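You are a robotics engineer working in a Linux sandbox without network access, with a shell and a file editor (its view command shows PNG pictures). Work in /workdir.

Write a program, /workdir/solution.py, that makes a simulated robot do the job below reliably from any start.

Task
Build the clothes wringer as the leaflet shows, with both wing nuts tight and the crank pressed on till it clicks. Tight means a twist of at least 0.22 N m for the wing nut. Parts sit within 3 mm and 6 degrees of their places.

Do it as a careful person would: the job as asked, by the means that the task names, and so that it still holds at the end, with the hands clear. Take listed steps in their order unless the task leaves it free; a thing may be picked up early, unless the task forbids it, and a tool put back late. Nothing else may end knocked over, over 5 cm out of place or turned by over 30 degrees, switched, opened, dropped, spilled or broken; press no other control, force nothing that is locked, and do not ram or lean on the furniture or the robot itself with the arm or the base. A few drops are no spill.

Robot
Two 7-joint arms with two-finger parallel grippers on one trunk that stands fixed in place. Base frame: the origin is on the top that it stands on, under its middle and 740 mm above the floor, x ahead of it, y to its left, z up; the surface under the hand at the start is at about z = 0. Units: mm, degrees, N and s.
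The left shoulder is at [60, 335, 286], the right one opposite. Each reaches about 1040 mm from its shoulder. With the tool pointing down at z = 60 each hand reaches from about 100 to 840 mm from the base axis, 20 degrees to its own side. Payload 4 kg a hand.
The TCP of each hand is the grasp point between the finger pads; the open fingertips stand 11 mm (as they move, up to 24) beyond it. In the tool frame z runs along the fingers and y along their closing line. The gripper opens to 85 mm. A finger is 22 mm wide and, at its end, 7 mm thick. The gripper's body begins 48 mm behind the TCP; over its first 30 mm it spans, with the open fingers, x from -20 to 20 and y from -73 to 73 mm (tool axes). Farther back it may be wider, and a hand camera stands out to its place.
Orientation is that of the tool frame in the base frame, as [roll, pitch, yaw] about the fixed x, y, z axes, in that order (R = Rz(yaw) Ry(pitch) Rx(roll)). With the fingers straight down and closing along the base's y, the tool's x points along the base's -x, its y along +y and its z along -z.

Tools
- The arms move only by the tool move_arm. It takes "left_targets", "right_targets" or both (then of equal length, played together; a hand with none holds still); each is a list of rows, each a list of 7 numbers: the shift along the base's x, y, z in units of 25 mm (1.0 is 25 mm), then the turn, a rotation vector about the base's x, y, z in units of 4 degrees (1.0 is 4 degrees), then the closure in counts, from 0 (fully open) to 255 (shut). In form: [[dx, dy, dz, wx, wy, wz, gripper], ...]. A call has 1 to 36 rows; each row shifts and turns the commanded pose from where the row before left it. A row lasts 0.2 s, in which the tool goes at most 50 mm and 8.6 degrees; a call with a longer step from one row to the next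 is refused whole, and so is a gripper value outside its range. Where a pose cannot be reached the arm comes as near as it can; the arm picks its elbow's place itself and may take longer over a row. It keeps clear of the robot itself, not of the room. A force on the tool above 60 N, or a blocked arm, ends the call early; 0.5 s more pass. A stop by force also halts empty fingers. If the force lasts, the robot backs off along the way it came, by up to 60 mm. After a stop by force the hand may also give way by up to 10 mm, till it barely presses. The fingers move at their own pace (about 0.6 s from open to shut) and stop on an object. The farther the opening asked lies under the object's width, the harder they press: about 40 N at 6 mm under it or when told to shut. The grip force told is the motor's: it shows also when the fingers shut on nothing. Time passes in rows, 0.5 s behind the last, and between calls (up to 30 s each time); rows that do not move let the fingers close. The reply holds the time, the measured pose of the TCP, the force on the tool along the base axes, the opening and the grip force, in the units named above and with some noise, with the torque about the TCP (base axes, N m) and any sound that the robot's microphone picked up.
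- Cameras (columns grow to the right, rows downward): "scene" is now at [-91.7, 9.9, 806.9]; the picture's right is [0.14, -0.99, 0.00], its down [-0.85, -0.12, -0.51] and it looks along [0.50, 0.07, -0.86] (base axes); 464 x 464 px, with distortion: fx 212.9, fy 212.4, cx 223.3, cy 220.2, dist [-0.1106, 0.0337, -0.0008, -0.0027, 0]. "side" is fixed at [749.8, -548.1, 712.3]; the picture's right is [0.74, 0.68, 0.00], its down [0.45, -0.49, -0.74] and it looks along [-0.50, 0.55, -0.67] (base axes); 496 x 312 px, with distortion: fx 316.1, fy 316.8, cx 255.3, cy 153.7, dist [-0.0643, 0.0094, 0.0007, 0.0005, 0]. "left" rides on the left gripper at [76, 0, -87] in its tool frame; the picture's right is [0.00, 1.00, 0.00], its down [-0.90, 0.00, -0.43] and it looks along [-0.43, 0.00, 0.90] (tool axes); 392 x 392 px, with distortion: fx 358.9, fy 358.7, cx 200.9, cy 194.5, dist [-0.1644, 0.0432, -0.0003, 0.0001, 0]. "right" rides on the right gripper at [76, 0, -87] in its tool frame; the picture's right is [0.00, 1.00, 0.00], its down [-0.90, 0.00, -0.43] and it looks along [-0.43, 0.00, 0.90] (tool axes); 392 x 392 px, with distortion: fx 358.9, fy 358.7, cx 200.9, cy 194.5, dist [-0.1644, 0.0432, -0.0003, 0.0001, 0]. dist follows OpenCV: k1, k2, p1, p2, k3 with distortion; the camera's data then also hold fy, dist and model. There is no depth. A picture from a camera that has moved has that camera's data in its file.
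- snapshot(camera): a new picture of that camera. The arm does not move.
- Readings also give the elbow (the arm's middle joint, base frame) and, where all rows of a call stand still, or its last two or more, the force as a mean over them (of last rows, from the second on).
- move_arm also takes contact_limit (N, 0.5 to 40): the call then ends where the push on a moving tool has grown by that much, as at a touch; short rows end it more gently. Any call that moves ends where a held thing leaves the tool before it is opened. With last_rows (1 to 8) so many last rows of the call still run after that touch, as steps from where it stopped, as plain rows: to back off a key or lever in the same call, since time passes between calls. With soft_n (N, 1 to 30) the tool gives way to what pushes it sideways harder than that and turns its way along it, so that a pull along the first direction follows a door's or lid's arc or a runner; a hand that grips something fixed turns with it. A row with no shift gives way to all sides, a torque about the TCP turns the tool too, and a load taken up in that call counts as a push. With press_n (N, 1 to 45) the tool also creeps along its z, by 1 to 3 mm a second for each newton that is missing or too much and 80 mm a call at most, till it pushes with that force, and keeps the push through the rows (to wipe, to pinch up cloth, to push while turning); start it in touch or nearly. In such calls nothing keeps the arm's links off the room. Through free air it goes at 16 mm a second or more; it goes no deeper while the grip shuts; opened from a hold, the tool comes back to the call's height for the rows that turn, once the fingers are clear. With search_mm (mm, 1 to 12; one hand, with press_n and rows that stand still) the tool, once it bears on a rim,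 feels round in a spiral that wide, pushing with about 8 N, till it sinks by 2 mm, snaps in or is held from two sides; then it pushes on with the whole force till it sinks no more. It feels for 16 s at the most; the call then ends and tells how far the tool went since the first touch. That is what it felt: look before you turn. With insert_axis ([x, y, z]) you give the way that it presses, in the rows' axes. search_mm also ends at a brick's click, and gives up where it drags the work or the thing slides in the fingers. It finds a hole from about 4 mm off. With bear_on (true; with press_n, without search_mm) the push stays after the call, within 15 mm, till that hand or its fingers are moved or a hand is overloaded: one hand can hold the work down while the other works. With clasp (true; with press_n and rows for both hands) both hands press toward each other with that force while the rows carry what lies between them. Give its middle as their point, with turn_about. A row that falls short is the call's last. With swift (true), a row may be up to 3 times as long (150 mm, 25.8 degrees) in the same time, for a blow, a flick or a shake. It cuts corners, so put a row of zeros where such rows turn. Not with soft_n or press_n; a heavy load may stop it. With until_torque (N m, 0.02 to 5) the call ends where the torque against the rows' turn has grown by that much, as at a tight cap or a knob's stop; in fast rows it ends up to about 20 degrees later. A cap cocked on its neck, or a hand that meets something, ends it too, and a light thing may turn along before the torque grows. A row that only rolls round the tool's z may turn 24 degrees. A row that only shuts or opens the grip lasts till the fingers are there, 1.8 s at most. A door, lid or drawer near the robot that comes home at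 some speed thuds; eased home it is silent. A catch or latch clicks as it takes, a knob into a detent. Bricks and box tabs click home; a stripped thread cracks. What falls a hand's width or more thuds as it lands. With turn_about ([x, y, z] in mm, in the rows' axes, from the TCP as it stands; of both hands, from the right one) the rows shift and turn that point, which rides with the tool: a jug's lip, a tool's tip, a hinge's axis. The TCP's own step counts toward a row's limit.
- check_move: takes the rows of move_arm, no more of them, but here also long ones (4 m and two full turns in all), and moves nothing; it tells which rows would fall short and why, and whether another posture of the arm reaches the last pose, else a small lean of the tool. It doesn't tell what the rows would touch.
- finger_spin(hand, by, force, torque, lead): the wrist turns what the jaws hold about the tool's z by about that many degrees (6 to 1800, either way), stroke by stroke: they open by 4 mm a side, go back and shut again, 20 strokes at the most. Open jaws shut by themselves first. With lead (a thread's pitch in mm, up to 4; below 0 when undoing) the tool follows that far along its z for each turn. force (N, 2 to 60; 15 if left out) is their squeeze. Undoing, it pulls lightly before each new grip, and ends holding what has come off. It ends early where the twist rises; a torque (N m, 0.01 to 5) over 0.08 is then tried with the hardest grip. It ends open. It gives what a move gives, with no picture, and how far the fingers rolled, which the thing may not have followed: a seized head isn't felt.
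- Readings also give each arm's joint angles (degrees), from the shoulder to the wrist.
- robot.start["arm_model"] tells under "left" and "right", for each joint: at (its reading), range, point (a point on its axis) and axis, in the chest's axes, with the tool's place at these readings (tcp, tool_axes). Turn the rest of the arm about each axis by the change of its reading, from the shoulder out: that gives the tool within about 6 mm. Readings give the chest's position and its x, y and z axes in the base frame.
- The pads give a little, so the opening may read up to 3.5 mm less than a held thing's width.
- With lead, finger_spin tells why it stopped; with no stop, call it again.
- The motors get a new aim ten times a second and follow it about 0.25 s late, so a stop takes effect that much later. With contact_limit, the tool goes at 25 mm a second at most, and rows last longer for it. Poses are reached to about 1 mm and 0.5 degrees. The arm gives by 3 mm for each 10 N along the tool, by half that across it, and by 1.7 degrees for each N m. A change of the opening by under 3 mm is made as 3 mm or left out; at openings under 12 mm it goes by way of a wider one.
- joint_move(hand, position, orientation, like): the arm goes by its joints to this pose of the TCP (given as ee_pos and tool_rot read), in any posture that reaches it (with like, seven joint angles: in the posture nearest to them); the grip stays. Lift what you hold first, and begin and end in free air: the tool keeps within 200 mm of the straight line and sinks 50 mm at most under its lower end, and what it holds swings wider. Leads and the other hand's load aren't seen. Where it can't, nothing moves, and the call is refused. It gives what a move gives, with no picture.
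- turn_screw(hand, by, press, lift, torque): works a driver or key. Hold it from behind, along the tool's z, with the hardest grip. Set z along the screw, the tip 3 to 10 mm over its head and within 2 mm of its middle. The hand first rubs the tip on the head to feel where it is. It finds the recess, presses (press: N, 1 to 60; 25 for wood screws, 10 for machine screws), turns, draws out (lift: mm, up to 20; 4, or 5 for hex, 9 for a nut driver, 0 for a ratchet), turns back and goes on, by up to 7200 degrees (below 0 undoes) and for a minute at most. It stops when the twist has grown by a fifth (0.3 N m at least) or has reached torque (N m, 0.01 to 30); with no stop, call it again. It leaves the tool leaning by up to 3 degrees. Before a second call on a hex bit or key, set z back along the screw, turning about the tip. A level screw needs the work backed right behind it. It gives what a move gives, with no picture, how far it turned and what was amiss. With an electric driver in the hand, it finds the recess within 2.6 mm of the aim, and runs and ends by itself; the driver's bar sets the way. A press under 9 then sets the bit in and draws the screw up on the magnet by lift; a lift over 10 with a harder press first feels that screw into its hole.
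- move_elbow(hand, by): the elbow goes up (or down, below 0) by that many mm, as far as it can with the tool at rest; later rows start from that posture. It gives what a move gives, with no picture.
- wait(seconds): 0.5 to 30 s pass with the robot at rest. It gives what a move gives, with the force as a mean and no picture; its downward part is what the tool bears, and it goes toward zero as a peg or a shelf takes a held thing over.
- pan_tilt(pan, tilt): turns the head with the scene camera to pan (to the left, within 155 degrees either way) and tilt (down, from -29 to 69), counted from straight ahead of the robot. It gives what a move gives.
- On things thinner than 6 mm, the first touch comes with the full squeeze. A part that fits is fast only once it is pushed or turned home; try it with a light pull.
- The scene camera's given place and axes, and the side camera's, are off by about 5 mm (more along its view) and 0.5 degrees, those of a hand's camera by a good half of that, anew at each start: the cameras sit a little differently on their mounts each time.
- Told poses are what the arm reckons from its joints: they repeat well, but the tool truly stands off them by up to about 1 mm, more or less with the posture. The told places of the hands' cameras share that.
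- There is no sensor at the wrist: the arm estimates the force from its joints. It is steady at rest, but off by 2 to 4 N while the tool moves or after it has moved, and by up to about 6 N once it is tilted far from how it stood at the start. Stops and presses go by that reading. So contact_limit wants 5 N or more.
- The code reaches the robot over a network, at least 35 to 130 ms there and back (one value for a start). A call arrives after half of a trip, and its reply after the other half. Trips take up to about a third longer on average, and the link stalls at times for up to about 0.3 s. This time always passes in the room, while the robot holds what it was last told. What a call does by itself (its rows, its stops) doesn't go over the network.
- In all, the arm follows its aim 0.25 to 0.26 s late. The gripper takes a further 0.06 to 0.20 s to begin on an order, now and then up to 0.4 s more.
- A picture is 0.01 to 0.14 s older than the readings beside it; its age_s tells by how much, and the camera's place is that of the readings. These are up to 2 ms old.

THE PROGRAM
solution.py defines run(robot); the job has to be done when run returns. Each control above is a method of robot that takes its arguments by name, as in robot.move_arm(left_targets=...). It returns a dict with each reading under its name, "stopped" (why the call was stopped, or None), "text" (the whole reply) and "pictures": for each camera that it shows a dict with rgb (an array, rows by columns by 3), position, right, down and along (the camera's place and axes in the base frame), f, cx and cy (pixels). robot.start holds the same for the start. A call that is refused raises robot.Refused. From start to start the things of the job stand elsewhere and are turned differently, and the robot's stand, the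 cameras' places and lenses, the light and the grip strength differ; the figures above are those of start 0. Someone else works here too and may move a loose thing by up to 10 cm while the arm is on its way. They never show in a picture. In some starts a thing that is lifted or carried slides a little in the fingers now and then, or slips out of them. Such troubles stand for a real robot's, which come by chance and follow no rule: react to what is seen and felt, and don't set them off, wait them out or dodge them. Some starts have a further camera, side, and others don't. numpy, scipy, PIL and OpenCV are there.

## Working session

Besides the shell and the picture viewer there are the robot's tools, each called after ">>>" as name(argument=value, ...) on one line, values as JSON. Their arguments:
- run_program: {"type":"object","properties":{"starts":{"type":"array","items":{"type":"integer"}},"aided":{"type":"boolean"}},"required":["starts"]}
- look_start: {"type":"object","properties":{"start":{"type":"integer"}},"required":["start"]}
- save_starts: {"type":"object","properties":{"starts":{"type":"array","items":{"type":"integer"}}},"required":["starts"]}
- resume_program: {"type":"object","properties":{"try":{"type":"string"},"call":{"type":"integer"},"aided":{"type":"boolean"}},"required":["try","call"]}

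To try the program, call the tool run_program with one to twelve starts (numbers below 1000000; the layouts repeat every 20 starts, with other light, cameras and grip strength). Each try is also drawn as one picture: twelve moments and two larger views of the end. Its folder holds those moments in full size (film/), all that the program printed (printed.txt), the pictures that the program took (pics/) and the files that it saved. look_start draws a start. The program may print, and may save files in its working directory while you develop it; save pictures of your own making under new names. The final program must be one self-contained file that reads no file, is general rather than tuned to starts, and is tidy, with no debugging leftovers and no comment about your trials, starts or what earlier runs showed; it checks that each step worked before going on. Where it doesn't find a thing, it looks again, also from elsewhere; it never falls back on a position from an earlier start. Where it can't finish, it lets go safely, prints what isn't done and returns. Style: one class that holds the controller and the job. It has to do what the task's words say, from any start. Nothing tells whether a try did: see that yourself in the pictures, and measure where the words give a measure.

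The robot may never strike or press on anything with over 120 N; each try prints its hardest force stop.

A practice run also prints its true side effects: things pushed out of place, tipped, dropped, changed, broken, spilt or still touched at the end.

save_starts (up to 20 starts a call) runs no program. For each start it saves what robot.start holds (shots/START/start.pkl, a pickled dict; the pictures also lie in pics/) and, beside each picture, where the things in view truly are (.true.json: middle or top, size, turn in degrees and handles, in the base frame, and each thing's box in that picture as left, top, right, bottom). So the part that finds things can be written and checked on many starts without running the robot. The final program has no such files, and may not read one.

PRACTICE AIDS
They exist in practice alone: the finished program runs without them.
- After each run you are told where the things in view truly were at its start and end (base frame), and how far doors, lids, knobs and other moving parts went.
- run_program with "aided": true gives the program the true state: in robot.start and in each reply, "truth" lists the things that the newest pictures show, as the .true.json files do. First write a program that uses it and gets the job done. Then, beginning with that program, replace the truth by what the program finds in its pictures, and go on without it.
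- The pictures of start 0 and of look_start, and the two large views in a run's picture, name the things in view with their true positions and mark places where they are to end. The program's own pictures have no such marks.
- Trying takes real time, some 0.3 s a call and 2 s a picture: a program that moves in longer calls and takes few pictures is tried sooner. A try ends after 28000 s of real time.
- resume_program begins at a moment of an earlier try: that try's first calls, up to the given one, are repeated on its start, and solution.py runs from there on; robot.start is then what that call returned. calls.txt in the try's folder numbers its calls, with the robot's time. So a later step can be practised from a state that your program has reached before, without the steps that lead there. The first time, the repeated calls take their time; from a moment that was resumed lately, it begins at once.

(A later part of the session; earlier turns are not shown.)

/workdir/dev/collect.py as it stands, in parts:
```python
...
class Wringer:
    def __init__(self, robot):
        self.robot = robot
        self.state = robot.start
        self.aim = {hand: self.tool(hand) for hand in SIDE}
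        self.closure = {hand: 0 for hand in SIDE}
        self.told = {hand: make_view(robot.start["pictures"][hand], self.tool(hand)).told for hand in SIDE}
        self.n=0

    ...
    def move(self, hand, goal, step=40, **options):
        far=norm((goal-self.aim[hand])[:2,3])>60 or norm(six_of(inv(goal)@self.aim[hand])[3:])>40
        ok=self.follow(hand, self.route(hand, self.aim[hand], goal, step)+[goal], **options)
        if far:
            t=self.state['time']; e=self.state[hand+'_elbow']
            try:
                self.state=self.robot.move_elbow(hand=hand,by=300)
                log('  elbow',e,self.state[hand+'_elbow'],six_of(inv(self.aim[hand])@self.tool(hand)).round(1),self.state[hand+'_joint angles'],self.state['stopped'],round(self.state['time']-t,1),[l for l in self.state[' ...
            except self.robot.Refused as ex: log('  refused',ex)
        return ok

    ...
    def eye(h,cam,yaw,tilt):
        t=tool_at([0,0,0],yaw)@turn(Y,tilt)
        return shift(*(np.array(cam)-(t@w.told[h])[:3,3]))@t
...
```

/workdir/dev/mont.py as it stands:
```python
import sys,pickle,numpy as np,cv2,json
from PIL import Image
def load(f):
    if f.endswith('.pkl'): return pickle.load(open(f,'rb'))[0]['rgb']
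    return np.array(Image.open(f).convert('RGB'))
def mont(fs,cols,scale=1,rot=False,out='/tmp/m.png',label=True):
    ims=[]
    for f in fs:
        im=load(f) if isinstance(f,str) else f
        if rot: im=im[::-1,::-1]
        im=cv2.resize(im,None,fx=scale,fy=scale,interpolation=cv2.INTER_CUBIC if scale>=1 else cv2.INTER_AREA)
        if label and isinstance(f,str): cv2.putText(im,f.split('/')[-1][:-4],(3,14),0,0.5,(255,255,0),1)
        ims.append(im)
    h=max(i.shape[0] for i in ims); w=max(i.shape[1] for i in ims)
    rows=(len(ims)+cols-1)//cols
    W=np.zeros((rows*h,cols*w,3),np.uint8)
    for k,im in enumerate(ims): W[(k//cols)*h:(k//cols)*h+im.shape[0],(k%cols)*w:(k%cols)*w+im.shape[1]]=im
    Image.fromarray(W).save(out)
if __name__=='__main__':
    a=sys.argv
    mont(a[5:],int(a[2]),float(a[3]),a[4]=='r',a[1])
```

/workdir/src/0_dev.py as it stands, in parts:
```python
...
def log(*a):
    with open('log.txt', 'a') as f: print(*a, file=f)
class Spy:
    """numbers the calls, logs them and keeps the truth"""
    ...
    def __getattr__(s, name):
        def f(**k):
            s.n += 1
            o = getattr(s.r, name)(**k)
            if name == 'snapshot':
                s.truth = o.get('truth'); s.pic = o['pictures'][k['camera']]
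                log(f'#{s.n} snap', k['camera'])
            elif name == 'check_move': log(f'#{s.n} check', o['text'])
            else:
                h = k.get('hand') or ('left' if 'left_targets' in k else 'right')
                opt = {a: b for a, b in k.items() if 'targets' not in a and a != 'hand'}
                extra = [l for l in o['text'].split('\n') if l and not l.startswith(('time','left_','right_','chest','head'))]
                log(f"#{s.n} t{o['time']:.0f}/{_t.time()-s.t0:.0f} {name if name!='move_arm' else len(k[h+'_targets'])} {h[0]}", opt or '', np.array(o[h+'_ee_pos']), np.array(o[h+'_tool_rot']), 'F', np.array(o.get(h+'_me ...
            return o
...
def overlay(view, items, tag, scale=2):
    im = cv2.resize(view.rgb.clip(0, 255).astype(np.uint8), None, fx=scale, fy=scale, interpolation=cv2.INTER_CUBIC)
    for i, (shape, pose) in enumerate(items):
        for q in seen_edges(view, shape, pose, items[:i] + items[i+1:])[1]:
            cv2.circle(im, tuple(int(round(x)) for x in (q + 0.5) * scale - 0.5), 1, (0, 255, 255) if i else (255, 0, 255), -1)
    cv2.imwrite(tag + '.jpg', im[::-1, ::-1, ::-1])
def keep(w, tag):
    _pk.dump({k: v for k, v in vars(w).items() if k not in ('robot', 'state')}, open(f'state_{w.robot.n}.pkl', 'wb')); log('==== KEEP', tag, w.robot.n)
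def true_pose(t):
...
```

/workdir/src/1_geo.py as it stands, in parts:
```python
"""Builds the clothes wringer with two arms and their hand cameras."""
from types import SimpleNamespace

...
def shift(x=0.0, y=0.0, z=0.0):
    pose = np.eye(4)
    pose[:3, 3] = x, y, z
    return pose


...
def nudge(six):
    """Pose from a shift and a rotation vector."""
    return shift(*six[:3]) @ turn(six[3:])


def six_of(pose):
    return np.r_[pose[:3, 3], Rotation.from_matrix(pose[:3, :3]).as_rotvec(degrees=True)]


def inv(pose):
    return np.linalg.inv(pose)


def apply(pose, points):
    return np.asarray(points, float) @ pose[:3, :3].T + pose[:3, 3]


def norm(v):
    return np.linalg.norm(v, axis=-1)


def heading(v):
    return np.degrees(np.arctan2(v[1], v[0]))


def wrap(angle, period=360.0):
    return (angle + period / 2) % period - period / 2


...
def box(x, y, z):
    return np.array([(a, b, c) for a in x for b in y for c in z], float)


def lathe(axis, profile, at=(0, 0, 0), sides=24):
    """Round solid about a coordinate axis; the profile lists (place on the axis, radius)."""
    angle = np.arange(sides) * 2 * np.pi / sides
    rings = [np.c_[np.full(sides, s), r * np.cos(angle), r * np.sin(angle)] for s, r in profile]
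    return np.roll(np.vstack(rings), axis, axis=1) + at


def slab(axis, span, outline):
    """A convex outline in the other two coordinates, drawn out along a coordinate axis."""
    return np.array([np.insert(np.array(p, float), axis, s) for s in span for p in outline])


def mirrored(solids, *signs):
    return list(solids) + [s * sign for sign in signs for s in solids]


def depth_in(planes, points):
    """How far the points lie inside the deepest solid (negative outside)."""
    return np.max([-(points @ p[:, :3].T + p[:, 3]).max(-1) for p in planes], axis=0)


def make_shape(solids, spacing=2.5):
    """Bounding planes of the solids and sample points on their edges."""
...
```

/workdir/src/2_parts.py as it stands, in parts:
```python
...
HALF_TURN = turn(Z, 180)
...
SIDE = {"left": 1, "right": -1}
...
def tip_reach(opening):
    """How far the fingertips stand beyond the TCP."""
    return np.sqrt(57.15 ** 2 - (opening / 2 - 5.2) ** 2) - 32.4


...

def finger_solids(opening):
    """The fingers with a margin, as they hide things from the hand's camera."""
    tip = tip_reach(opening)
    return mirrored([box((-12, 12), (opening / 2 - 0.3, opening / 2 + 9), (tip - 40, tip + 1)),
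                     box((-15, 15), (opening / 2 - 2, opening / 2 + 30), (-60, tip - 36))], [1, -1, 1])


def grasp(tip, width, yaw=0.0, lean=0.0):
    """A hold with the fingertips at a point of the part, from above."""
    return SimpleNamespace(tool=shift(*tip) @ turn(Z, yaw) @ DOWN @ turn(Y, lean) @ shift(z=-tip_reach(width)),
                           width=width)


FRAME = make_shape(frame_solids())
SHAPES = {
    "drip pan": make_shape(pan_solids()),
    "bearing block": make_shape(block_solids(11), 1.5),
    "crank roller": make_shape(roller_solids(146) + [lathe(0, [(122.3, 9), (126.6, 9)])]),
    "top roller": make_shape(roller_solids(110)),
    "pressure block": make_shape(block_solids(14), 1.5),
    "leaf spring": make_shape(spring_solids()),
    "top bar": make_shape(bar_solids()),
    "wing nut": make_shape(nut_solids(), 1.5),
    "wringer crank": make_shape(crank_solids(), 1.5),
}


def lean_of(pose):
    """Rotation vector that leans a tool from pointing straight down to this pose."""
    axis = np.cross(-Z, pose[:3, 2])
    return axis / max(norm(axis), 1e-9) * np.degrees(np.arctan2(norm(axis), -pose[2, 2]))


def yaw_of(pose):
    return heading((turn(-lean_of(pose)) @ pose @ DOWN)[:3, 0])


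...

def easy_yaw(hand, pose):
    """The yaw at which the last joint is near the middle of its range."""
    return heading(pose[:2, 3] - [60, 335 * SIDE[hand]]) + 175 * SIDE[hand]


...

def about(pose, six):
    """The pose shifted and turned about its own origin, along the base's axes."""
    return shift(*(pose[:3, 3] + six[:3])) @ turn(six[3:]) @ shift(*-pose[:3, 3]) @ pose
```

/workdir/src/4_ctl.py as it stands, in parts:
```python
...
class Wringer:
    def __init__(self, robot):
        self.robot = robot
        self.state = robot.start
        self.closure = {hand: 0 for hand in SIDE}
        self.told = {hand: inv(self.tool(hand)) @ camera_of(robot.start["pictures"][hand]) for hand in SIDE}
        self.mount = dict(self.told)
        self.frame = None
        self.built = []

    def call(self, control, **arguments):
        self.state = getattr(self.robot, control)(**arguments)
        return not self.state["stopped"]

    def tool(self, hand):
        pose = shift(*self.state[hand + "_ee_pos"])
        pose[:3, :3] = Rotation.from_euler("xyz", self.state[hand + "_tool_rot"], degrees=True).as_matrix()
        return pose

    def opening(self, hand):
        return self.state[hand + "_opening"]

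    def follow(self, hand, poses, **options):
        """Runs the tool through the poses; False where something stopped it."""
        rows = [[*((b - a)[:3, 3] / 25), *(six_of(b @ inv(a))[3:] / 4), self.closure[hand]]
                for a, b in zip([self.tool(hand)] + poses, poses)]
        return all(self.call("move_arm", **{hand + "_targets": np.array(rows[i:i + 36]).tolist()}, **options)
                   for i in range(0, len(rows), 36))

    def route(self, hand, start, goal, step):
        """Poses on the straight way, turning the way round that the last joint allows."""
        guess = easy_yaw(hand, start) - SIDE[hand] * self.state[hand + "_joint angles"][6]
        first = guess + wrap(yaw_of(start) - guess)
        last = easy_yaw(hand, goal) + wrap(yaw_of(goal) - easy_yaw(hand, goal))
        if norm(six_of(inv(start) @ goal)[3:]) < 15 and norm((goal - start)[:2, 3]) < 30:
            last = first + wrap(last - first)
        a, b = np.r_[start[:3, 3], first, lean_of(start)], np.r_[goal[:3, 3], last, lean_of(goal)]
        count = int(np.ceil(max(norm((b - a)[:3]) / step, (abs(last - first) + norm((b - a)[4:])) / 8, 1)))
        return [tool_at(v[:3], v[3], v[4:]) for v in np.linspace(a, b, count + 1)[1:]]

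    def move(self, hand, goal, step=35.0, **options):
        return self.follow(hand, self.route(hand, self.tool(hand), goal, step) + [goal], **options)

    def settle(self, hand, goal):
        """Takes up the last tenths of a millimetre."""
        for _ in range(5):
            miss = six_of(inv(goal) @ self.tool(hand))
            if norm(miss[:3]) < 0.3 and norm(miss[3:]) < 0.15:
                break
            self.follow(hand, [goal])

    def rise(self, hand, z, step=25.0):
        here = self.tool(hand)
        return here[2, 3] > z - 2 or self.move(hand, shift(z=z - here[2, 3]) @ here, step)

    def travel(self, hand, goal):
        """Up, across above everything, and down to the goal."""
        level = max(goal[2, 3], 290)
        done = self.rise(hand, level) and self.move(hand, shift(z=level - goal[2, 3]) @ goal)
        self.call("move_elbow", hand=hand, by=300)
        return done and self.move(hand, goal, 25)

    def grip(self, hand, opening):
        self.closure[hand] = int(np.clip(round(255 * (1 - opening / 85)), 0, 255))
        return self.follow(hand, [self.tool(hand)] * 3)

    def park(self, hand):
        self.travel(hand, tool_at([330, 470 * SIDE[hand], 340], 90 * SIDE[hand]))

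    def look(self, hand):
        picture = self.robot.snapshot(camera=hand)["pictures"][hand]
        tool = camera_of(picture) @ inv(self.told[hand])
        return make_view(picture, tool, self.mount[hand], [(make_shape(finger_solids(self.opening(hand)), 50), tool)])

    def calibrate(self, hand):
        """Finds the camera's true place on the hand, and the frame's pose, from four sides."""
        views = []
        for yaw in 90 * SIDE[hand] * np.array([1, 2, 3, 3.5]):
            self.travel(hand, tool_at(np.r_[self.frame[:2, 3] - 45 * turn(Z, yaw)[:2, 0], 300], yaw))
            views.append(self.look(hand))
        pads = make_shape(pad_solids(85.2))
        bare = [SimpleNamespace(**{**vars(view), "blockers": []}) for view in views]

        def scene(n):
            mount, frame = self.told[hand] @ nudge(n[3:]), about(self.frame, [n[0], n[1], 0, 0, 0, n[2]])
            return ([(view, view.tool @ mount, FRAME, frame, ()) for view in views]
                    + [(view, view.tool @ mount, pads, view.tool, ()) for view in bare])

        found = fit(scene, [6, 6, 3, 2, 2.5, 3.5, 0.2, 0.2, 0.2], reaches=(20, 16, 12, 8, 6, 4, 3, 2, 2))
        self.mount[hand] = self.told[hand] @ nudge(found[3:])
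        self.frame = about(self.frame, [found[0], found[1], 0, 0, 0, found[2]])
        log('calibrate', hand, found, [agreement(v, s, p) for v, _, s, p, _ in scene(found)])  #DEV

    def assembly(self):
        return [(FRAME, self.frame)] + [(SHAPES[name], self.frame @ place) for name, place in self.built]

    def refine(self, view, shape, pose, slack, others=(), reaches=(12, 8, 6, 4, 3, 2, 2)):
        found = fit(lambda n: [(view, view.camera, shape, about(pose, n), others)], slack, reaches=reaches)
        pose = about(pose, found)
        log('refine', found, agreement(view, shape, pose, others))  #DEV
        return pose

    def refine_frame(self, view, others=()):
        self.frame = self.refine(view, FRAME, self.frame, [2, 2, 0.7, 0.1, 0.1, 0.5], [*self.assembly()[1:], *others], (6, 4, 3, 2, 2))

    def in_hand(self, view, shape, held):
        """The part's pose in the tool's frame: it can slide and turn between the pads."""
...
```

>>> run_program(starts=[3], aided=true)

```text
start 3: the program ran to its end; ended at 80 s after 66 calls; force stops 0; side effects: none; picture: runs/009_start3/film.png
truly, at the start (base frame, mm): wringer frame middle [343.0, 42.0, 101.0], turned -97.0 degrees; drip pan middle [280.0, 293.0, 15.0], turned 0.0 degrees; bearing block middle [187.0, -205.0, 15.0], turned -90.0 degrees; pressure block middle [317.0, -191.0, 18.0], turned -95.0 degrees; bearing block middle [249.0, -205.0, 15.0], turned -90.0 degrees; pressure block middle [373.0, -205.0, 18.0], turned -90.0 degrees; crank roller middle [280.0, 441.0, 24.0], turned -90.0 degrees; top roller middle [265.0, 371.0, 24.0], turned -90.0 degrees; leaf spring middle [280.0, -269.0, 13.0], turned 0.0 degrees; top bar middle [280.0, -351.0, 12.0],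 turned 0.0 degrees; wing nut middle [197.0, 155.0, 16.0], turned -3.0 degrees; wing nut middle [156.0, 70.0, 13.0], turned 175.0 degrees; wringer crank middle [188.0, -14.0, 17.0], turned -4.0 degrees; wringer leaflet middle [535.0, -220.0, 133.0], turned -90.0 degrees; roller tray middle [280.0, 365.0, 7.0], turned -90.0 degrees; wringer tray middle [280.0, -285.0, 7.0], turned -90.0 degrees
truly, at the end (base frame, mm): wringer frame middle [343.0, 42.0, 101.0], turned -97.0 degrees; drip pan middle [280.0, 293.0, 15.0], turned 0.0 degrees; bearing block middle [187.0, -205.0, 15.0], turned -90.0 degrees; pressure block middle [317.0, -191.0, 18.0], turned -95.0 degrees; bearing block middle [249.0, -205.0, 15.0], turned -90.0 degrees; pressure block middle [373.0, -205.0, 18.0], turned -90.0 degrees; crank roller middle [280.0, 441.0, 24.0], turned -90.0 degrees; top roller middle [265.0, 371.0, 24.0], turned -90.0 degrees; leaf spring middle [280.0, -269.0, 13.0], turned 0.0 degrees; top bar middle [280.0, -351.0, 12.0], turned 0.0 degrees; wing nut middle [197.0, 155.0, 16.0], turned -3.0 degrees; wing nut middle [156.0, 70.0, 13.0], turned 175.0 degrees; wringer crank middle [188.0, -14.0, 17.0], turned -4.0 degrees; wringer leaflet middle [535.0, -220.0, 133.0], turned -90.0 degrees; crank tray middle [191.0, 55.0, 8.0], turned -93.0 degrees; wringer tray middle [280.0, -285.0, 7.0], turned -90.0 degrees
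```

```bash
cd /workdir; cat $(ls -d runs/*/ | tail -1)log.txt | tr -s ' '
```

```text
start [ 432.7 -156.5 362.8]
 [ -72.7 96.5 -102.8] 8 0 err [-0.1 0.2 0.1] [-0. 0. -0.1] F [ 1.1 -1.9 0.4] 2.2
 [0. 0. 0.] 5 0 err [0.1 0. 0.5] [ 0.1 -0. -0.1] F [ 1. -1.9 0.4] 3.8
 [0. 0. 0.] 5 0 err [0.1 0. 0.4] [ 0.1 -0. -0.1] F [ 1.1 -2. 0.3] 5.4
 [0. 0. 0.] 5 0 err [0.1 0. 0.4] [ 0.1 -0. -0.1] F [ 1.1 -1.9 0.3] 7.0
 [0.3 0. 0. ] 1 0 err [-0.2 0. 0.4] [ 0.1 -0. -0.1] F [ 1. -1.9 0.3] 7.9
 [0.3 0. 0. ] 1 0 err [0.5 0.2 0.5] [ 0.1 -0. -0.1] F [ 0.3 -2.9 -0.1] 8.7
 [0.3 0. 0. ] 1 0 err [0.1 0.2 0.4] [ 0.1 -0. -0.1] F [ 0.3 -2.9 -0.2] 9.5
 [0.3 0. 0. ] 1 0 err [-0.2 0.2 0.4] [ 0.1 -0. -0.1] F [ 0.2 -2.9 -0.2] 10.3
 [0.3 0. 0. ] 1 0 err [-0.5 0.2 0.4] [ 0.1 -0. -0.1] F [ 0.3 -2.9 -0.1] 11.1
 [0.3 0. 0. ] 1 0 err [0.2 0.2 0.5] [ 0.1 -0. -0.1] F [ 0. -2.1 -0.9] 12.0
 [0.3 0. 0. ] 1 0 err [-0.2 0.2 0.5] [ 0.1 -0. -0.1] F [-0.1 -2.1 -0.9] 12.8
 [0.3 0. 0. ] 1 0 err [-0.5 0.2 0.5] [ 0.1 -0. -0.1] F [-0.1 -2.1 -0.8] 13.6
 [-0.3 0. 0. ] 1 0 err [-0.2 0.2 0.5] [ 0.1 -0. -0.1] F [ 0. -2.1 -0.8] 14.4
 [-0.3 0. 0. ] 1 0 err [0.1 0.2 0.5] [ 0.1 -0. -0.1] F [-0.1 -2.1 -0.8] 15.2
 [-0.3 0. 0. ] 1 0 err [0.4 0.2 0.5] [ 0.1 -0. -0.1] F [-0.1 -2.1 -0.8] 16.1
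 [-0.3 0. 0. ] 1 0 err [-0.5 0.3 0.3] [ 0.1 -0. -0.1] F [ 0.6 -1.9 -0.3] 16.9
 [-0.3 0. 0. ] 1 0 err [-0.1 0.2 0.4] [ 0.1 -0. -0.1] F [ 0.7 -1.9 -0.3] 17.7
 [-0.3 0. 0. ] 1 0 err [0.2 0.2 0.4] [ 0.1 -0. -0.1] F [ 0.7 -1.9 -0.3] 18.5
 [-0.3 0. 0. ] 1 0 err [-0.4 0.2 0.3] [ 0.1 -0. -0.1] F [ 0.9 -1.4 0.3] 19.4
 [-0.3 0. 0. ] 1 0 err [0. 0.2 0.5] [ 0.1 -0. -0.1] F [ 1. -1.4 0.3] 20.2
 [0. 0.3 0. ] 1 0 err [ 0. -0.1 0.4] [ 0.1 -0. -0.1] F [ 0.9 -1.4 0.3] 21.0
 [0. 0.3 0. ] 1 0 err [-0.2 0.5 0.6] [ 0.1 -0. -0.1] F [ 0.6 -2.3 -0.2] 21.8
 [0. 0.3 0. ] 1 0 err [-0.2 0.1 0.5] [ 0.1 -0. -0.1] F [ 0.6 -2.2 -0.2] 22.6
 [0. 0.3 0. ] 1 0 err [-0.2 -0.2 0.5] [ 0.1 -0. -0.1] F [ 0.6 -2.2 -0.2] 23.5
 [0. 0.3 0. ] 1 0 err [-0.3 0.8 0.5] [ 0.1 -0. -0.1] F [ 0.6 -1.8 -0.1] 24.3
 [0. 0.3 0. ] 1 0 err [-0.2 0.4 0.4] [ 0.1 -0. -0.1] F [ 0.6 -1.9 -0.2] 25.1
 [0. 0.3 0. ] 1 0 err [-0.2 0.1 0.4] [ 0.1 -0. -0.1] F [ 0.7 -1.8 -0.2] 25.9
 [0. 0.3 0. ] 1 0 err [-0.2 -0.2 0.4] [ 0.1 -0. -0.1] F [ 0.6 -1.8 -0.1] 26.8
 [ 0. -0.3 0. ] 1 0 err [-0.2 0.1 0.4] [ 0.1 -0. -0.1] F [ 0.7 -1.9 -0.1] 27.6
 [ 0. -0.3 0. ] 1 0 err [-0.2 0.4 0.4] [ 0.1 -0. -0.1] F [ 0.7 -1.8 -0.1] 28.4
 [ 0. -0.3 0. ] 1 0 err [-0.2 0.7 0.4] [ 0.1 -0. -0.1] F [ 0.7 -1.8 -0.2] 29.2
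 [ 0. -0.3 0. ] 1 0 err [-0.4 -0.2 0.4] [ 0.1 -0. -0.1] F [ 0.5 -1.2 -0.3] 30.1
 [ 0. -0.3 0. ] 1 0 err [-0.4 0.2 0.5] [ 0.1 -0. -0.1] F [ 0.5 -1.2 -0.3] 30.9
 [ 0. -0.3 0. ] 1 0 err [-0.4 0.5 0.5] [ 0.1 -0. -0.1] F [ 0.5 -1.2 -0.3] 31.7
 [ 0. -0.3 0. ] 1 0 err [-0.4 0.8 0.5] [ 0.1 -0. -0.1] F [ 0.4 -1.2 -0.3] 32.5
 [ 0. -0.3 0. ] 1 0 err [-0.1 0. 0.4] [ 0.1 -0. -0.1] F [0.6 0. 0. ] 33.4
 [ 0. 0. -10.] 1 0 err [-0.1 0.1 0.6] [ 0.1 -0. -0.1] F [-0.1 -0.4 1.4] 34.2
 [ 0. 0. -10.] 1 0 err [0. 0.2 0.3] [0.1 0. 0. ] F [-0.7 -1.3 0.9] 35.0
 [ 0. 0. -10.] 1 0 err [-0.1 0.3 0.6] [ 0.1 -0. -0.1] F [-0.6 -2.2 0.1] 35.8
 [ 0. 0. 15.] 1 0 err [0. 0.3 0.8] [ 0.2 -0. -0.1] F [ 0.1 -2.3 -2. ] 36.7
 [ 0. 0. 15.] 1 0 err [-0.4 0.2 0.7] [ 0.2 -0. -0.1] F [ 1.2 -1.9 -2.8] 37.5
 [ 0. 0. -10.] 3 0 err [-0.1 0.5 0.2] [ 0.1 -0. -0.1] F [ 1.5 -1.9 -0.3] 38.7
 [ 0. 0. -10.] 3 0 err [0. 0.1 0.3] [ 0.1 -0. -0.1] F [ 0.6 -0.5 1.2] 39.9
 [ 0. 0. -10.] 3 0 err [0. 0.7 0.9] [ 0.1 -0. -0.1] F [ 0.9 -1.3 -0.5] 41.1
 [ 0. 0. 15.] 3 0 err [0.1 0.1 0.9] [ 0.2 -0. -0.1] F [ 0.6 -0.8 -1.4] 42.4
 [ 0. 0. 15.] 3 0 err [-0.7 0.2 0.4] [ 0.1 -0. -0.1] F [-1.4 -1. -2.9] 43.6
 [ 0. 0. -10.] 10 0 err [-0.2 0.3 0.6] [ 0.1 -0. -0.1] F [-0.7 -2.3 0. ] 46.2
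 [ 0. 0. -10.] 10 0 err [-0.2 0.1 0.6] [ 0.1 -0. -0.1] F [-0.1 -1.4 1.2] 48.8
 [ 0. 0. -10.] 10 0 err [0. 0.4 0.5] [ 0.1 -0. -0.1] F [ 0.5 -2. 0.1] 51.5
 [ 0. 0. 15.] 10 0 err [-0.2 0.6 1.1] [ 0.2 -0. -0.1] F [-0.9 -1.3 -3.1] 54.1
 [ 0. 0. 15.] 10 0 err [0.1 0.1 0.8] [ 0.2 -0. -0.1] F [ 0.1 -0.2 -2.5] 56.7
 [ 0. 0. -5.] 5 0 err [0.2 0.2 0.3] [ 0.1 -0. -0.1] F [ 1.1 -0.3 -0.2] 58.3
 [ 0. 0. -5.] 5 0 err [0.1 0.2 0.9] [ 0.1 -0. -0.1] F [ 1.6 -1.1 -0.3] 59.9
 [ 0. 0. -5.] 5 0 err [-0.4 0.4 0.4] [ 0.1 -0. -0.1] F [ 0.4 -2.4 0.3] 61.6
 [ 0. 0. -5.] 5 0 err [-0.1 -0.1 0.7] [ 0.1 -0. -0.1] F [ 1.1 -1.6 0.4] 63.2
 [ 0.5 0.5 -3. ] 3 0 err [ 0.5 -0.1 1.1] [ 0.1 -0. -0.1] F [ 0.9 -1. -0.2] 64.4
 [ 0.5 0.5 -3. ] 3 0 err [0.3 0.4 0.4] [ 0.1 -0. -0.1] F [ 0.9 -0.9 1.3] 65.6
 [ 0.5 0.5 -3. ] 3 0 err [0. 0.1 0.7] [ 0.1 -0. -0.1] F [ 0.6 -1.2 0.6] 66.8
 [ 0.5 0.5 -3. ] 3 0 err [0.2 0.7 0.7] [ 0.1 -0. -0.1] F [ 0.5 -1.2 0. ] 68.0
 [-0.5 -0.5 -3. ] 3 0 err [-0.1 0.3 0.7] [ 0.1 -0. -0.1] F [ 1.4 -1.2 -0.4] 69.3
 [-0.5 -0.5 -3. ] 3 0 err [0.5 1. 0.5] [ 0.1 -0. -0.1] F [ 0.9 -0.4 1.2] 70.5
 [-0.5 -0.5 -3. ] 3 0 err [0.3 0.5 0.5] [ 0.1 -0. -0.1] F [ 0.3 -0.3 0.8] 71.7
 [-0.5 -0.5 -3. ] 3 0 err [0.2 0.5 0.8] [ 0.1 -0. -0.1] F [ 0.1 -1. 2. ] 73.0
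 [ 0. 0. -3.] 3 5 err [0.2 0.6 0.7] [ 0.1 -0. -0.1] F [-0.2 -1.1 1.1] 75.2
 [ 0. 0. -3.] 3 5 err [0.3 0.5 1. ] [ 0.1 -0. -0.1] F [-0.9 -2.1 0.7] 77.4
 [ 0. 0. -3.] 3 5 err [0.1 0.3 0.7] [ 0.1 -0. -0.1] F [-0.5 -1.7 0.3] 79.7
```

```bash
cd /workdir/src; python3 - <<'E'
s=open('2_parts.py').read()
a=s.index("def finger_solids"); b=s.index("def grasp")
s=s[:a]+'''def finger_solids(opening):
    tip, inner = tip_reach(opening), opening / 2
    links = np.vstack([box((-13.5, 13.5), (inner, inner + 14), [tip - 37]),
                       box((-20, 20), (inner, max(inner + 31, 62)), [-48])])
    return mirrored([box((-11, 11), (inner, inner + 7.5), (tip - 37, tip)), links], [1, -1, 1])


@cache
def hand_shape(opening):
    return make_shape(finger_solids(opening) + [
        box((-20, 20), (-73, 73), (-78, -48)), lathe(2, [(-90, 38), (-170, 46), (-350, 50)], sides=12),
        box((-53, -30), (-25, 25), (-118, -78)), box((66, 102), (-25, 25), (-115, -80)),
        box((0, 84), (-45, 45), (-160, -110))], 6)


@cache
def finger_shape(opening):
    """The fingers with a margin, as they hide things from the hand's camera."""
    return make_shape([solid + np.sign(solid - solid.mean(0)) * [1, 0.5, 1] for solid in finger_solids(opening)], 50)


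def gap(a, pose_a, b, pose_b):
    """About how far apart two shapes are; negative where they overlap."""
    between = inv(pose_a) @ pose_b
    nearest = 30.0
    for shape, points in ((a, apply(between, b.point)), (b, apply(inv(between), a.point))):
        points = points[np.all((points > shape.corners.min(0) - 30) & (points < shape.corners.max(0) + 30), axis=1)]
        if len(points):
            nearest = min(nearest, -depth_in(shape.planes, points).max())
    return nearest


'''+s[b:]
s=s.replace("width=width)","width=width, lean=lean, tip=np.array(tip, float))")
a=s.index("def easy_yaw"); b=s.index("def about")
s=s[:a]+'''def wrist_from_shoulder(hand, pose):
    return apply(pose, [0, 0, -310]) - [60, 332 * SIDE[hand], 286]


def easy_yaw(hand, pose):
    """The yaw at which the last joint is near the middle of its range."""
    return heading(wrist_from_shoulder(hand, pose)) + 175 * SIDE[hand]


def strain(hand, pose):
    """How awkward a pose is for the arm: about 1 where a joint reaches its end."""
    wrist = wrist_from_shoulder(hand, pose)
    span = norm(wrist)
    if not 250 < span < 705:
        return 10.0
    out = np.r_[wrist[:2], 0] / norm(wrist[:2])
    pitch = np.arcsin(wrist[2] / span) - np.arccos((span ** 2 + 314 ** 2 - 421 ** 2) / (2 * span * 314))
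    bend = np.degrees(np.arccos((np.cos(pitch) * out + np.sin(pitch) * Z) @ pose[:3, 2]))
    roll = abs(wrap(yaw_of(pose) - easy_yaw(hand, pose)))
    return (roll / 200) ** 6 + (bend / 115) ** 16 + (235 / span) ** 10 + (span / 720) ** 12


'''+s[b:]
open('2_parts.py','w').write(s)
s=open('1_geo.py').read().replace("from types import","from functools import cache\nfrom itertools import product\nfrom types import")
open('1_geo.py','w').write(s)
s=open('4_ctl.py').read()
s=s.replace("        self.closure = {hand: 0 for hand in SIDE}\n","        self.aim = {hand: self.tool(hand) for hand in SIDE}\n        self.closure = {hand: 0 for hand in SIDE}\n")
s=s.replace("        self.built = []\n","        self.built = []\n        self.loose = []\n        self.fixtures = []\n")
a=s.index("    def call("); b=s.index("    def tool(")
s=s[:a]+'''    def call(self, control, hand, **arguments):
        self.state = getattr(self.robot, control)(hand=hand, **arguments)
        self.aim[hand] = self.tool(hand)

'''+s[b:]
a=s.index("    def follow("); b=s.index("    def route(")
s=s[:a]+'''    def follow(self, hand, poses, **options):
        """Runs the tool through the poses; False where something stopped it."""
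        for begin in range(0, len(poses), 36):
            way = [self.aim[hand]] + poses[begin:begin + 36]
            rows = [[*((b - a)[:3, 3] / 25), *(six_of(b @ inv(a))[3:] / 4), self.closure[hand]]
                    for a, b in zip(way, way[1:])]
            self.state = self.robot.move_arm(**{hand + "_targets": np.array(rows).tolist()}, **options)
            miss = six_of(inv(way[-1]) @ self.tool(hand))
            tracking = not self.state["stopped"] and norm(miss) < 2
            self.aim[hand] = way[-1] @ nudge(miss * (0.3 if tracking else 1))
            if self.state["stopped"]:
                return False
        return True

'''+s[b:]
s=s.replace("self.route(hand, self.tool(hand), goal, step)","self.route(hand, self.aim[hand], goal, step)")
a=s.index("    def settle("); b=s.index("    def rise(")
s=s[:a]+s[b:]
s=s.replace("here = self.tool(hand)","here = self.aim[hand]").replace('self.call("move_elbow", hand=hand, by=300)','self.call("move_elbow", hand, by=300)').replace("[self.tool(hand)] * 3","[self.aim[hand]] * 3")
s=s.replace("[(make_shape(finger_solids(self.opening(hand)), 50), tool)]","[(finger_shape(round(self.opening(hand))), tool)]")
s=s.replace("np.array([1, 2, 3, 3.5])","np.array([1, 2, 3])").replace("from four sides","from three sides")
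s+='''
    def clearance(self, tool, opening, skip=None):
        """Room between the hand and the things around it."""
        hand = hand_shape(round(opening))
        things = self.assembly() + self.fixtures + [(SHAPES[p.name], p.pose) for p in self.loose if p is not skip]
        return min(gap(hand, tool, *thing) for thing in things)
'''
open('4_ctl.py','w').write(s)
s=open('0_dev.py').read()
s=s.replace("not l.startswith(('time','left_','right_','chest','head'))]","not l.startswith(('time','left_','right_','chest','head','left joints','right joints','stopped')) and name!='move_elbow']").replace("o['stopped'] or ''","(o['stopped'] or '')[:110]").replace("'j7', o[h+'_joint angles'][6]","'j', np.round(o[h+'_joint angles']).astype(int)[2:]")
s=s.replace("    with open('log.txt', 'a') as f: print(*a, file=f)","    with open('log.txt', 'a') as f: f.write(' '.join(' '.join(map(str,a)).split()).replace('[ ','[')+'\\n')")
s+='''def restore(w, path):
    d = _pk.load(open(path, 'rb')); vars(w).update(d); w.robot.n = int(path.split('_')[-1][:-4])
'''
open('0_dev.py','w').write(s)
E
cat > exp1.py <<'E'

    def plan(self, part, holds, places, turns):
        options = []
        for hand, hold in product(SIDE, holds):
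            takes = [(strain(hand, part.pose @ t @ hold.tool), t) for t in turns]
            puts = [(strain(hand, self.frame @ p @ hold.tool), p) for p in places]
            for (a, t), (b, p) in product(takes, puts):
                if a + b < 3:
                    options.append((a + b + abs(hold.lean) / 100, hand, hold, t, p))
        best = None
        for cost, hand, hold, t, p in sorted(options, key=lambda o: o[0]):
            if best and cost > best[0]: break
            take = self.clearance(part.pose @ t @ hold.tool, hold.width + 12, part)
            for drop in (range(0, 90, 4) if part.name == 'bearing block' else [0]):
                put = self.clearance(shift(z=drop) @ self.frame @ p @ hold.tool, hold.width + 2)
                if put > 2.5: break
            cost += drop / 60 + np.exp(-take / 2) * 3 + np.exp(-put / 2) * 3
            if not best or cost < best[0]: best = (cost, hand, hold, t, p, drop, take, put)
        log('plan', part.name, best[0], best[1], best[2].tip, best[2].lean, 'yaws', yaw_of(part.pose @ best[3] @ best[2].tool), yaw_of(self.frame @ best[4] @ best[2].tool), best[5:])
        return best[1:6]

    def pick(self, hand, name, pose, hold):
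        shape = SHAPES[name]
        self.grip(hand, 85)
        self.travel(hand, shift(z=70) @ pose @ hold.tool)
        view = self.look(hand)
        pose = self.refine(view, shape, pose, [4, 4, 1, 0.5, 0.5, 5])
        overlay(view, [(shape, pose)], f'o{self.robot.n:03d}_pick')
        goal = pose @ hold.tool
        self.grip(hand, hold.width + 12)
        self.move(hand, shift(z=35) @ goal)
        self.move(hand, goal, 4, contact_limit=8)
        held = inv(self.tool(hand)) @ pose
        self.grip(hand, hold.width - (3 if name == 'drip pan' else 8))
        self.rise(hand, 100, 10)
        view = self.look(hand)
        held = self.in_hand(view, shape, held)
        overlay(view, [(shape, view.tool @ held)], f'o{self.robot.n:03d}_held')
        return held

    def put(self, hand, name, held, hold, place, hover, depth):
        shape = SHAPES[name]
        goal = lambda z: shift(z=z) @ self.frame @ place @ inv(held)
        self.travel(hand, goal(hover))
        view = self.look(hand)
        held = self.in_hand(view, shape, held)
        self.refine_frame(view, [(shape, view.tool @ held)])
        overlay(view, [(shape, view.tool @ held)] + self.assembly(), f'o{self.robot.n:03d}_hover')
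        self.move(hand, goal(hover - 1)); self.move(hand, goal(hover - 2))
        self.move(hand, goal(depth + 12), 3, contact_limit=8) and self.move(hand, goal(depth), 1, contact_limit=6)
        log('rest at', six_of(inv(self.frame @ place) @ self.tool(hand) @ held))
        view = self.look(hand)
        overlay(view, [(shape, view.tool @ self.in_hand(view, shape, held))] + self.assembly(), f'o{self.robot.n:03d}_down')
        self.grip(hand, hold.width + 10)
        self.rise(hand, 240, 15)
        self.grip(hand, 85)
        view = self.look(hand)
        pose = self.refine(view, shape, self.frame @ place, [2, 2, 3, 2, 2, 2], self.assembly())
        overlay(view, [(shape, pose)] + self.assembly(), f'o{self.robot.n:03d}_done')
        log('seen at', six_of(inv(self.frame @ place) @ pose))
        for t in self.robot.truth:
            if t['name'] == name: log('TRUE', t, apply(inv(self.frame), t['centre']))
        self.built.append((name, place))

    def job(self, name, holds, place, hover, depth):
        part = next(p for p in self.loose if p.name == name)
        turns = [np.eye(4)] if name == 'crank roller' else [np.eye(4), HALF_TURN]
        hand, hold, t, p, drop = self.plan(part, holds, [place @ t for t in turns], turns)
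        other = 'left' if hand == 'right' else 'right'
        if abs(self.aim[other][1, 3]) < 450: self.park(other)
        held = self.pick(hand, name, part.pose @ t, hold)
        self.loose = [q for q in self.loose if q is not part]
        self.put(hand, name, held, hold, p, hover, depth + drop)
        keep(self, name)

def run(robot):
    robot = Spy(robot)
    w = Wringer(robot)
    for t in robot.start['truth']:
        if t['name'] in SHAPES: w.loose.append(SimpleNamespace(name=t['name'], pose=true_pose(t)))
        if t['name'] == 'wringer frame': w.frame = true_pose(t)
        if t['name'] == 'wringer leaflet': w.fixtures.append((make_shape([slab(1, (-210, 210), [(-96, 0), (96, 0), (40, 265)])], 10), shift(*t['centre'][:2])))
    for h in SIDE: w.park(h)
    w.calibrate('right'); w.park('right'); w.calibrate('left'); keep(w, 'cal')
    leans = (0, 10, 20, -10, -20)
    w.job('drip pan', [grasp((x, 0, 8), 57.5, yaw, l) for x in range(-32, 33, 4) for yaw in (0, 180) for l in leans], shift(z=12), 30, -3)
    for s, d in ((1, 0), (-1, -25)):
        w.job('bearing block', [grasp((0, y, 0), 26, 90, l) for y in (-6, 0, 6) for l in leans + (25, -25)], shift(95 * s, 0, 55), 125, d)
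    rolls = [grasp((x, 0, -9), 40, yaw, l) for x in range(-32, 33, 4) for yaw in (0, 180) for l in leans]
    w.job('crank roller', rolls, shift(0, 0, 71), 110, -8)
    w.job('top roller', rolls, shift(0, 0, 111), 70, -8)
E
cat 1_geo.py 0_dev.py 2_parts.py 3_vis.py 4_ctl.py exp1.py > ../solution.py
```

```text
(no output)
```

>>> run_program(starts=[3], aided=true)

```text
start 3: the program ran to its end; ended at 313 s after 168 calls; force stops 0; side effects: none; picture: runs/010_start3/film.png
truly, at the start (base frame, mm): wringer frame middle [343.0, 42.0, 101.0], turned -97.0 degrees; drip pan middle [280.0, 293.0, 15.0], turned 0.0 degrees; bearing block middle [187.0, -205.0, 15.0], turned -90.0 degrees; pressure block middle [317.0, -191.0, 18.0], turned -95.0 degrees; bearing block middle [249.0, -205.0, 15.0], turned -90.0 degrees; pressure block middle [373.0, -205.0, 18.0], turned -90.0 degrees; crank roller middle [280.0, 441.0, 24.0], turned -90.0 degrees; top roller middle [265.0, 371.0, 24.0], turned -90.0 degrees; leaf spring middle [280.0, -269.0, 13.0], turned 0.0 degrees; top bar middle [280.0, -351.0, 12.0], turned 0.0 degrees; wing nut middle [197.0, 155.0, 16.0], turned -3.0 degrees; wing nut middle [156.0, 70.0, 13.0], turned 175.0 degrees; wringer crank middle [188.0, -14.0, 17.0], turned -4.0 degrees; wringer leaflet middle [535.0, -220.0, 133.0], turned -90.0 degrees; roller tray middle [280.0, 365.0, 7.0], turned -90.0 degrees; wringer tray middle [280.0, -285.0, 7.0], turned -90.0 degrees
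truly, at the end (base frame, mm): wringer frame middle [343.0, 42.0, 101.0], turned -97.0 degrees; drip pan middle [344.0, 41.0, 26.0], turned 82.0 degrees; bearing block middle [331.0, -53.0, 56.0], turned -97.0 degrees; pressure block middle [317.0, -191.0, 18.0], turned -95.0 degrees; bearing block middle [356.0, 137.0, 56.0], turned 83.0 degrees; pressure block middle [373.0, -205.0, 18.0], turned -90.0 degrees; crank roller middle [342.0, 25.0, 73.0], turned 173.0 degrees; top roller middle [344.0, 42.0, 112.0], turned 172.0 degrees; leaf spring middle [280.0, -269.0, 13.0], turned 0.0 degrees; top bar middle [280.0, -351.0, 12.0], turned 0.0 degrees; wing nut middle [197.0, 155.0, 16.0], turned -3.0 degrees; wing nut middle [156.0, 70.0, 13.0], turned 175.0 degrees; wringer crank middle [188.0, -14.0, 17.0], turned -4.0 degrees; crank tray middle [191.0, 55.0, 8.0], turned -93.0 degrees; wringer leaflet middle [535.0, -220.0, 133.0], turned -90.0 degrees; wringer tray middle [280.0, -285.0, 7.0], turned -90.0 degrees
```

```bash
cd /workdir; D=$(ls -d runs/*/ | tail -1); grep -v '^#' $D/log.txt | cut -c1-260; grep -E 'stopped|reach|sound|heard' $D/log.txt | cut -c1-330
```

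```text
calibrate right [1.56 1.23 -0.33 -4.67 -0.44 -4.92 -0.3 0.12 0.14] [(0.5, 886), (0.44082605242255757, 1259), (0.3837837837837838, 925), (0.7054794520547946, 146), (0.7397260273972602, 146), (0.684931506849315, 146)]
calibrate left [-0.91 -0.88 -0.03 -0.16 -0.04 4.4 0.03 -0.11 0.09] [(0.7196367763904654, 881), (0.5665818490245971, 1179), (0.6991368680641183, 811), (0.7804878048780488, 123), (0.8292682926829268, 123), (0.7967479674796748, 123)]
==== KEEP cal 34
plan drip pan 0.37764279963203407 right [-24. 0. 8.] 0 yaws 180.0 -97.36110293609892 (0, np.float64(15.479764816662655), np.float64(9.08359368811361))
refine [1.33 1.17 -0.2 -0.02 0.03 -0.13] (0.7904411764705882, 272)
in hand [0.66 -0.21 -1.11 0. 0.11 0.37] (0.8609022556390977, 266)
in hand [-0.3 0.16 -0.48 0. -0.15 -0.01] (0.8045112781954887, 266)
refine [0.44 0.93 -0.47 -0.01 0. -0.07] (0.9044117647058824, 136)
rest at [-0.05 -0.54 7.44 -0.21 0.05 -0.26]
in hand [-0.22 -0.01 -0.24 -0. 2.58 -0.05] (0.8609022556390977, 266)
refine [-1.09 -2.7 -0.94 -0.88 -0.31 0.01] (0.7648809523809523, 336)
seen at [-2.82 0.73 -0.94 -0.42 0.83 0.01]
TRUE {'name': 'drip pan', 'centre': [344.0, 41.0, 26.0], 'size': [150.0, 58.0, 22.0], 'yaw': 82.0, 'tilt': 0, 'foot_top_z': [15.0, 37.0]} [2.28 0.2 26.47]
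==== KEEP drip pan 63
plan bearing block 1.213727999625826 left [0. 0. 0.] 10 yaws 180.0 172.57393593956348 (48, np.float64(24.49999999999998), np.float64(4.84513814011612))
refine [0.09 0.25 0.09 -0.03 -0. -0.37] (0.9024390243902439, 164)
in hand [-0.44 -0.08 0.59 0.02 -1.13 -0.17] (0.6842105263157895, 209)
in hand [0.06 -0.05 -0.39 -0.03 0.5 0.1 ] (0.7729468599033816, 207)
refine [-0.78 -1.04 0.05 0.01 -0.01 0.05] (0.8058608058608059, 273)
rest at [-0.53 -0.07 48.55 -0.07 0.14 -0.05]
in hand [-0.5 0.05 -0.76 -0. 0.21 -0.01] (0.21052631578947367, 209)
refine [0.3 0.43 -0.69 -0.07 0.04 -0.28] (0.5348837209302325, 43)
seen at [0.47 -0.25 -0.69 0.03 0.08 -0.28]
TRUE {'name': 'bearing block', 'centre': [331.0, -53.0, 56.0], 'size': [26.0, 26.0, 22.0], 'yaw': -98.0, 'tilt': 0, 'foot_top_z': [45.0, 67.0]} [96.04 0.03 56.41]
TRUE {'name': 'bearing block', 'centre': [249.0, -205.0, 15.0], 'size': [26.0, 26.0, 22.0], 'yaw': -90.0, 'tilt': 0, 'foot_top_z': [4.0, 26.0]} [257.31 -61.79 15.4 ]
==== KEEP bearing block 92
plan bearing block 1.2233284966664555 left [0. -6. 0.] -20 yaws 0.0 172.6226628047171 (48, np.float64(24.499999999999993), np.float64(5.715786214218468))
refine [0.25 -0.1 -0.11 -0.05 -0.06 0.02] (0.9069767441860465, 215)
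in hand [-1.12 -0.04 0.37 -0.01 0.7 -0.12] (0.8010471204188482, 191)
in hand [-0.68 -0.18 1.13 0. -0.08 0.05] (0.8530805687203792, 211)
refine [0.67 0.19 0.2 0. 0.01 -0.07] (0.8571428571428571, 301)
rest at [-0.13 2.37 41.58 0.34 0.11 -0.09]
in hand [0.4 0.08 -0.66 0.04 0.23 0.07] (0.36787564766839376, 193)
refine [0.32 0.75 1.45 -0.07 -0.03 -0.68] (0.8, 135)
seen at [0.78 -0.22 1.45 -0.03 0.06 -0.68]
TRUE {'name': 'bearing block', 'centre': [331.0, -53.0, 56.0], 'size': [26.0, 26.0, 22.0], 'yaw': -98.0, 'tilt': 0, 'foot_top_z': [45.0, 67.0]} [96.32 -0.51 56.21]
TRUE {'name': 'bearing block', 'centre': [356.0, 136.0, 56.0], 'size': [26.0, 26.0, 22.0], 'yaw': 83.0, 'tilt': 0, 'foot_top_z': [45.0, 67.0]} [-94.33 -0.21 56.22]
==== KEEP bearing block 117
plan crank roller 0.656732754157595 left [4. 0. -9.] 10 yaws 0.0 -97.44429024962585 (0, np.float64(16.434037452602016), np.float64(9.237998049816753))
refine [0.3 0.04 0.29 -0. -0.04 0.08] (0.8196078431372549, 255)
in hand [-0.12 0.05 0.31 0. -0.06 -0.05] (0.9375, 96)
in hand [-0.01 0.05 0.02 -0. 0.15 -0.02] (0.9714285714285714, 105)
refine [0.52 0.81 -0.72 -0.02 -0.03 -0.32] (0.6453488372093024, 172)
rest at [-0.33 -0.15 16.31 0.06 0.26 0.3 ]
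in hand [0.11 -0.03 -0.28 0.01 0.21 -0.06] (0.9583333333333334, 96)
refine [0.12 -1.46 8.48 2.88 -0.36 0.24] (0.8057324840764332, 314)
seen at [1.43 0.32 8.48 -0.04 2.9 0.24]
TRUE {'name': 'crank roller', 'centre': [342.0, 24.0, 79.0], 'size': [40.0, 40.0, 256.0], 'yaw': 173.0, 'tilt': 94, 'foot_top_z': [49.0, 110.0]} [19.43 0.17 79.93]
==== KEEP crank roller 142
plan top roller 0.21578611639875533 left [-28. 0. -9.] -10 yaws 180.0 82.2405161111661 (0, 30.0, np.float64(10.468733585789039))
refine [0.51 0.72 -0.35 -0.01 0.08 0.03] (0.8333333333333334, 252)
in hand [-0.58 -0.14 -0.22 -0. 0.26 -0.09] (0.6698113207547169, 212)
in hand [0. -0.01 -0.03 -0.01 0.08 -0.02] (0.75, 212)
refine [-0.4 -1.06 0.2 0.01 -0.02 0.31] (0.678391959798995, 199)
rest at [-0.14 0.11 2.53 -0.14 -0.04 -0.15]
in hand [0.05 0.25 0.08 0.02 -0.81 0.32] (0.435, 200)
refine [0.78 -0.53 2.87 -0.32 0.53 0.31] (0.7911111111111111, 225)
seen at [-0.43 -0.84 2.87 0.49 0.38 0.31]
TRUE {'name': 'top roller', 'centre': [344.0, 42.0, 112.0], 'size': [40.0, 40.0, 220.0], 'yaw': 172.0, 'tilt': 90, 'foot_top_z': [91.0, 134.0]} [0.2 0.04 112.74]
==== KEEP top roller 168
#58 t102/88 14 r {'contact_limit': 6} [341.4 19.4 44.6] [179.9 0.2 82.3] F [0.8 0. -0.3] T [-0.45 0.22 0.08] o 57.9 19.0 j [-11 105 12 36 20] stopped in row 7 (right hand): the force on the tool changed by as much as was asked; the commanded pose now l
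#112 t217/202 31 l {'contact_limit': 8} [370.3 134.8 119.6] [179.6 20.8 -7.5] F [-5.7 1.4 0.9] T [-0.24 -0.52 0.06] o 25.6 39.3 j [9 99 -12 66 -10] stopped in row 30 (left hand): the force on the tool changed by as much as was asked; the commanded pose now l
#137 t263/250 36 l {'contact_limit': 8} [343.4 36.2 100.5] [-180. -10.3 82.5] F [-4.3 0. -1.8] T [0.19 -0.34 0.14] o 39.7 39.3 j [9 104 3 50 -135] stopped in row 34 (left hand): the force on the tool changed by as much as was asked; the commanded pose now l
#163 t308/293 14 l {'contact_limit': 6} [339.5 9.7 125.7] [-179.9 10.3 -97.7] F [-1.3 0.7 -1.8] T [-0.05 -0.14 0.03] o 39.7 39.2 j [-1 99 9 56 38] stopped in row 6 (left hand): the force on the tool changed by as much as was asked; the commanded pose now li
```

```bash
cd /workdir/runs/010_start3; ls *.jpg | tr '\n' ' '; python3 ../../dev/mont.py /tmp/m.png 3 0.7 n o05*_hover.jpg o05*_down.jpg o06*_done.jpg o13*_hover.jpg o13*_down.jpg o14*_done.jpg; sed -n '/^#55 /,/^#60 /p;/^#13[4-9] /p' log.txt | cut -c1-170
```

```text
o043_pick.jpg o049_held.jpg o054_hover.jpg o059_down.jpg o063_done.jpg o072_pick.jpg o078_held.jpg o083_hover.jpg o088_down.jpg o092_done.jpg o098_pick.jpg o104_held.jpg o109_hover.jpg o113_down.jpg o117_done.jpg o123_pick.jpg o129_held.jpg o134_hover.jpg o138_down.jpg o142_done.jpg o148_pick.jpg o154_held.jpg o159_hover.jpg o164_down.jpg o168_done.jpg #55 t97/82 2 r [341. 20. 66.3] [180. 0.3 82.9] F [2. -1.9 -0.5] T [-0.09 0.39 0.05] o 57.9 19.8 j [-12 104 12 40 21]
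#56 t98/83 2 r [341.1 19.7 65.1] [180. 0.3 82.9] F [2.7 -1.7 -0.7] T [-0.11 0.48 0.06] o 57.9 19.4 j [-12 104 12 39 21]
#57 t100/86 8 r {'contact_limit': 8} [341.7 19.9 47.4] [179.8 -0.1 82.4] F [0. -0.5 2. ] T [-0.13 -0.12 0.06] o 57.9 19.3 j [-11 105 12 36 20]
#58 t102/88 14 r {'contact_limit': 6} [341.4 19.4 44.6] [179.9 0.2 82.3] F [0.8 0. -0.3] T [-0.45 0.22 0.08] o 57.9 19.0 j [-11 105 12 36 20] stopped in row 7 (right hand
rest at [-0.05 -0.54 7.44 -0.21 0.05 -0.26]
#59 snap right
in hand [-0.22 -0.01 -0.24 -0. 2.58 -0.05] (0.8609022556390977, 266)
#60 t104/91 3 r [341.7 19.7 44.8] [179.9 0.1 82.3] F [0.96 0.24 -0.75] T [-0.37 0.16 0.1 ] o 67.2 0.1 j [-11 105 12 36 20]
#134 snap left
#135 t255/239 2 l [343.6 36.7 192.7] [-179.7 -10.1 81.9] F [-2. 1.1 -2.7] T [-0.16 -0.23 -0.05] o 39.7 39.3 j [9 98 4 65 -133]
#136 t256/240 2 l [343.5 36.6 192.7] [-179.7 -10.2 82. ] F [-2. 1.2 -2.7] T [-0.18 -0.24 -0.05] o 39.7 38.7 j [9 98 4 65 -133]
#137 t263/250 36 l {'contact_limit': 8} [343.4 36.2 100.5] [-180. -10.3 82.5] F [-4.3 0. -1.8] T [0.19 -0.34 0.14] o 39.7 39.3 j [9 104 3 50 -135] stopped in row 34 (left
#138 snap left
#139 t265/253 3 l [344.2 36.1 99.5] [179.8 -10. 82.1] F [-2.79 0.64 0.14] T [-0.1 -0.34 -0.18] o 49.9 0.1 j [9 104 4 49 -134]
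```

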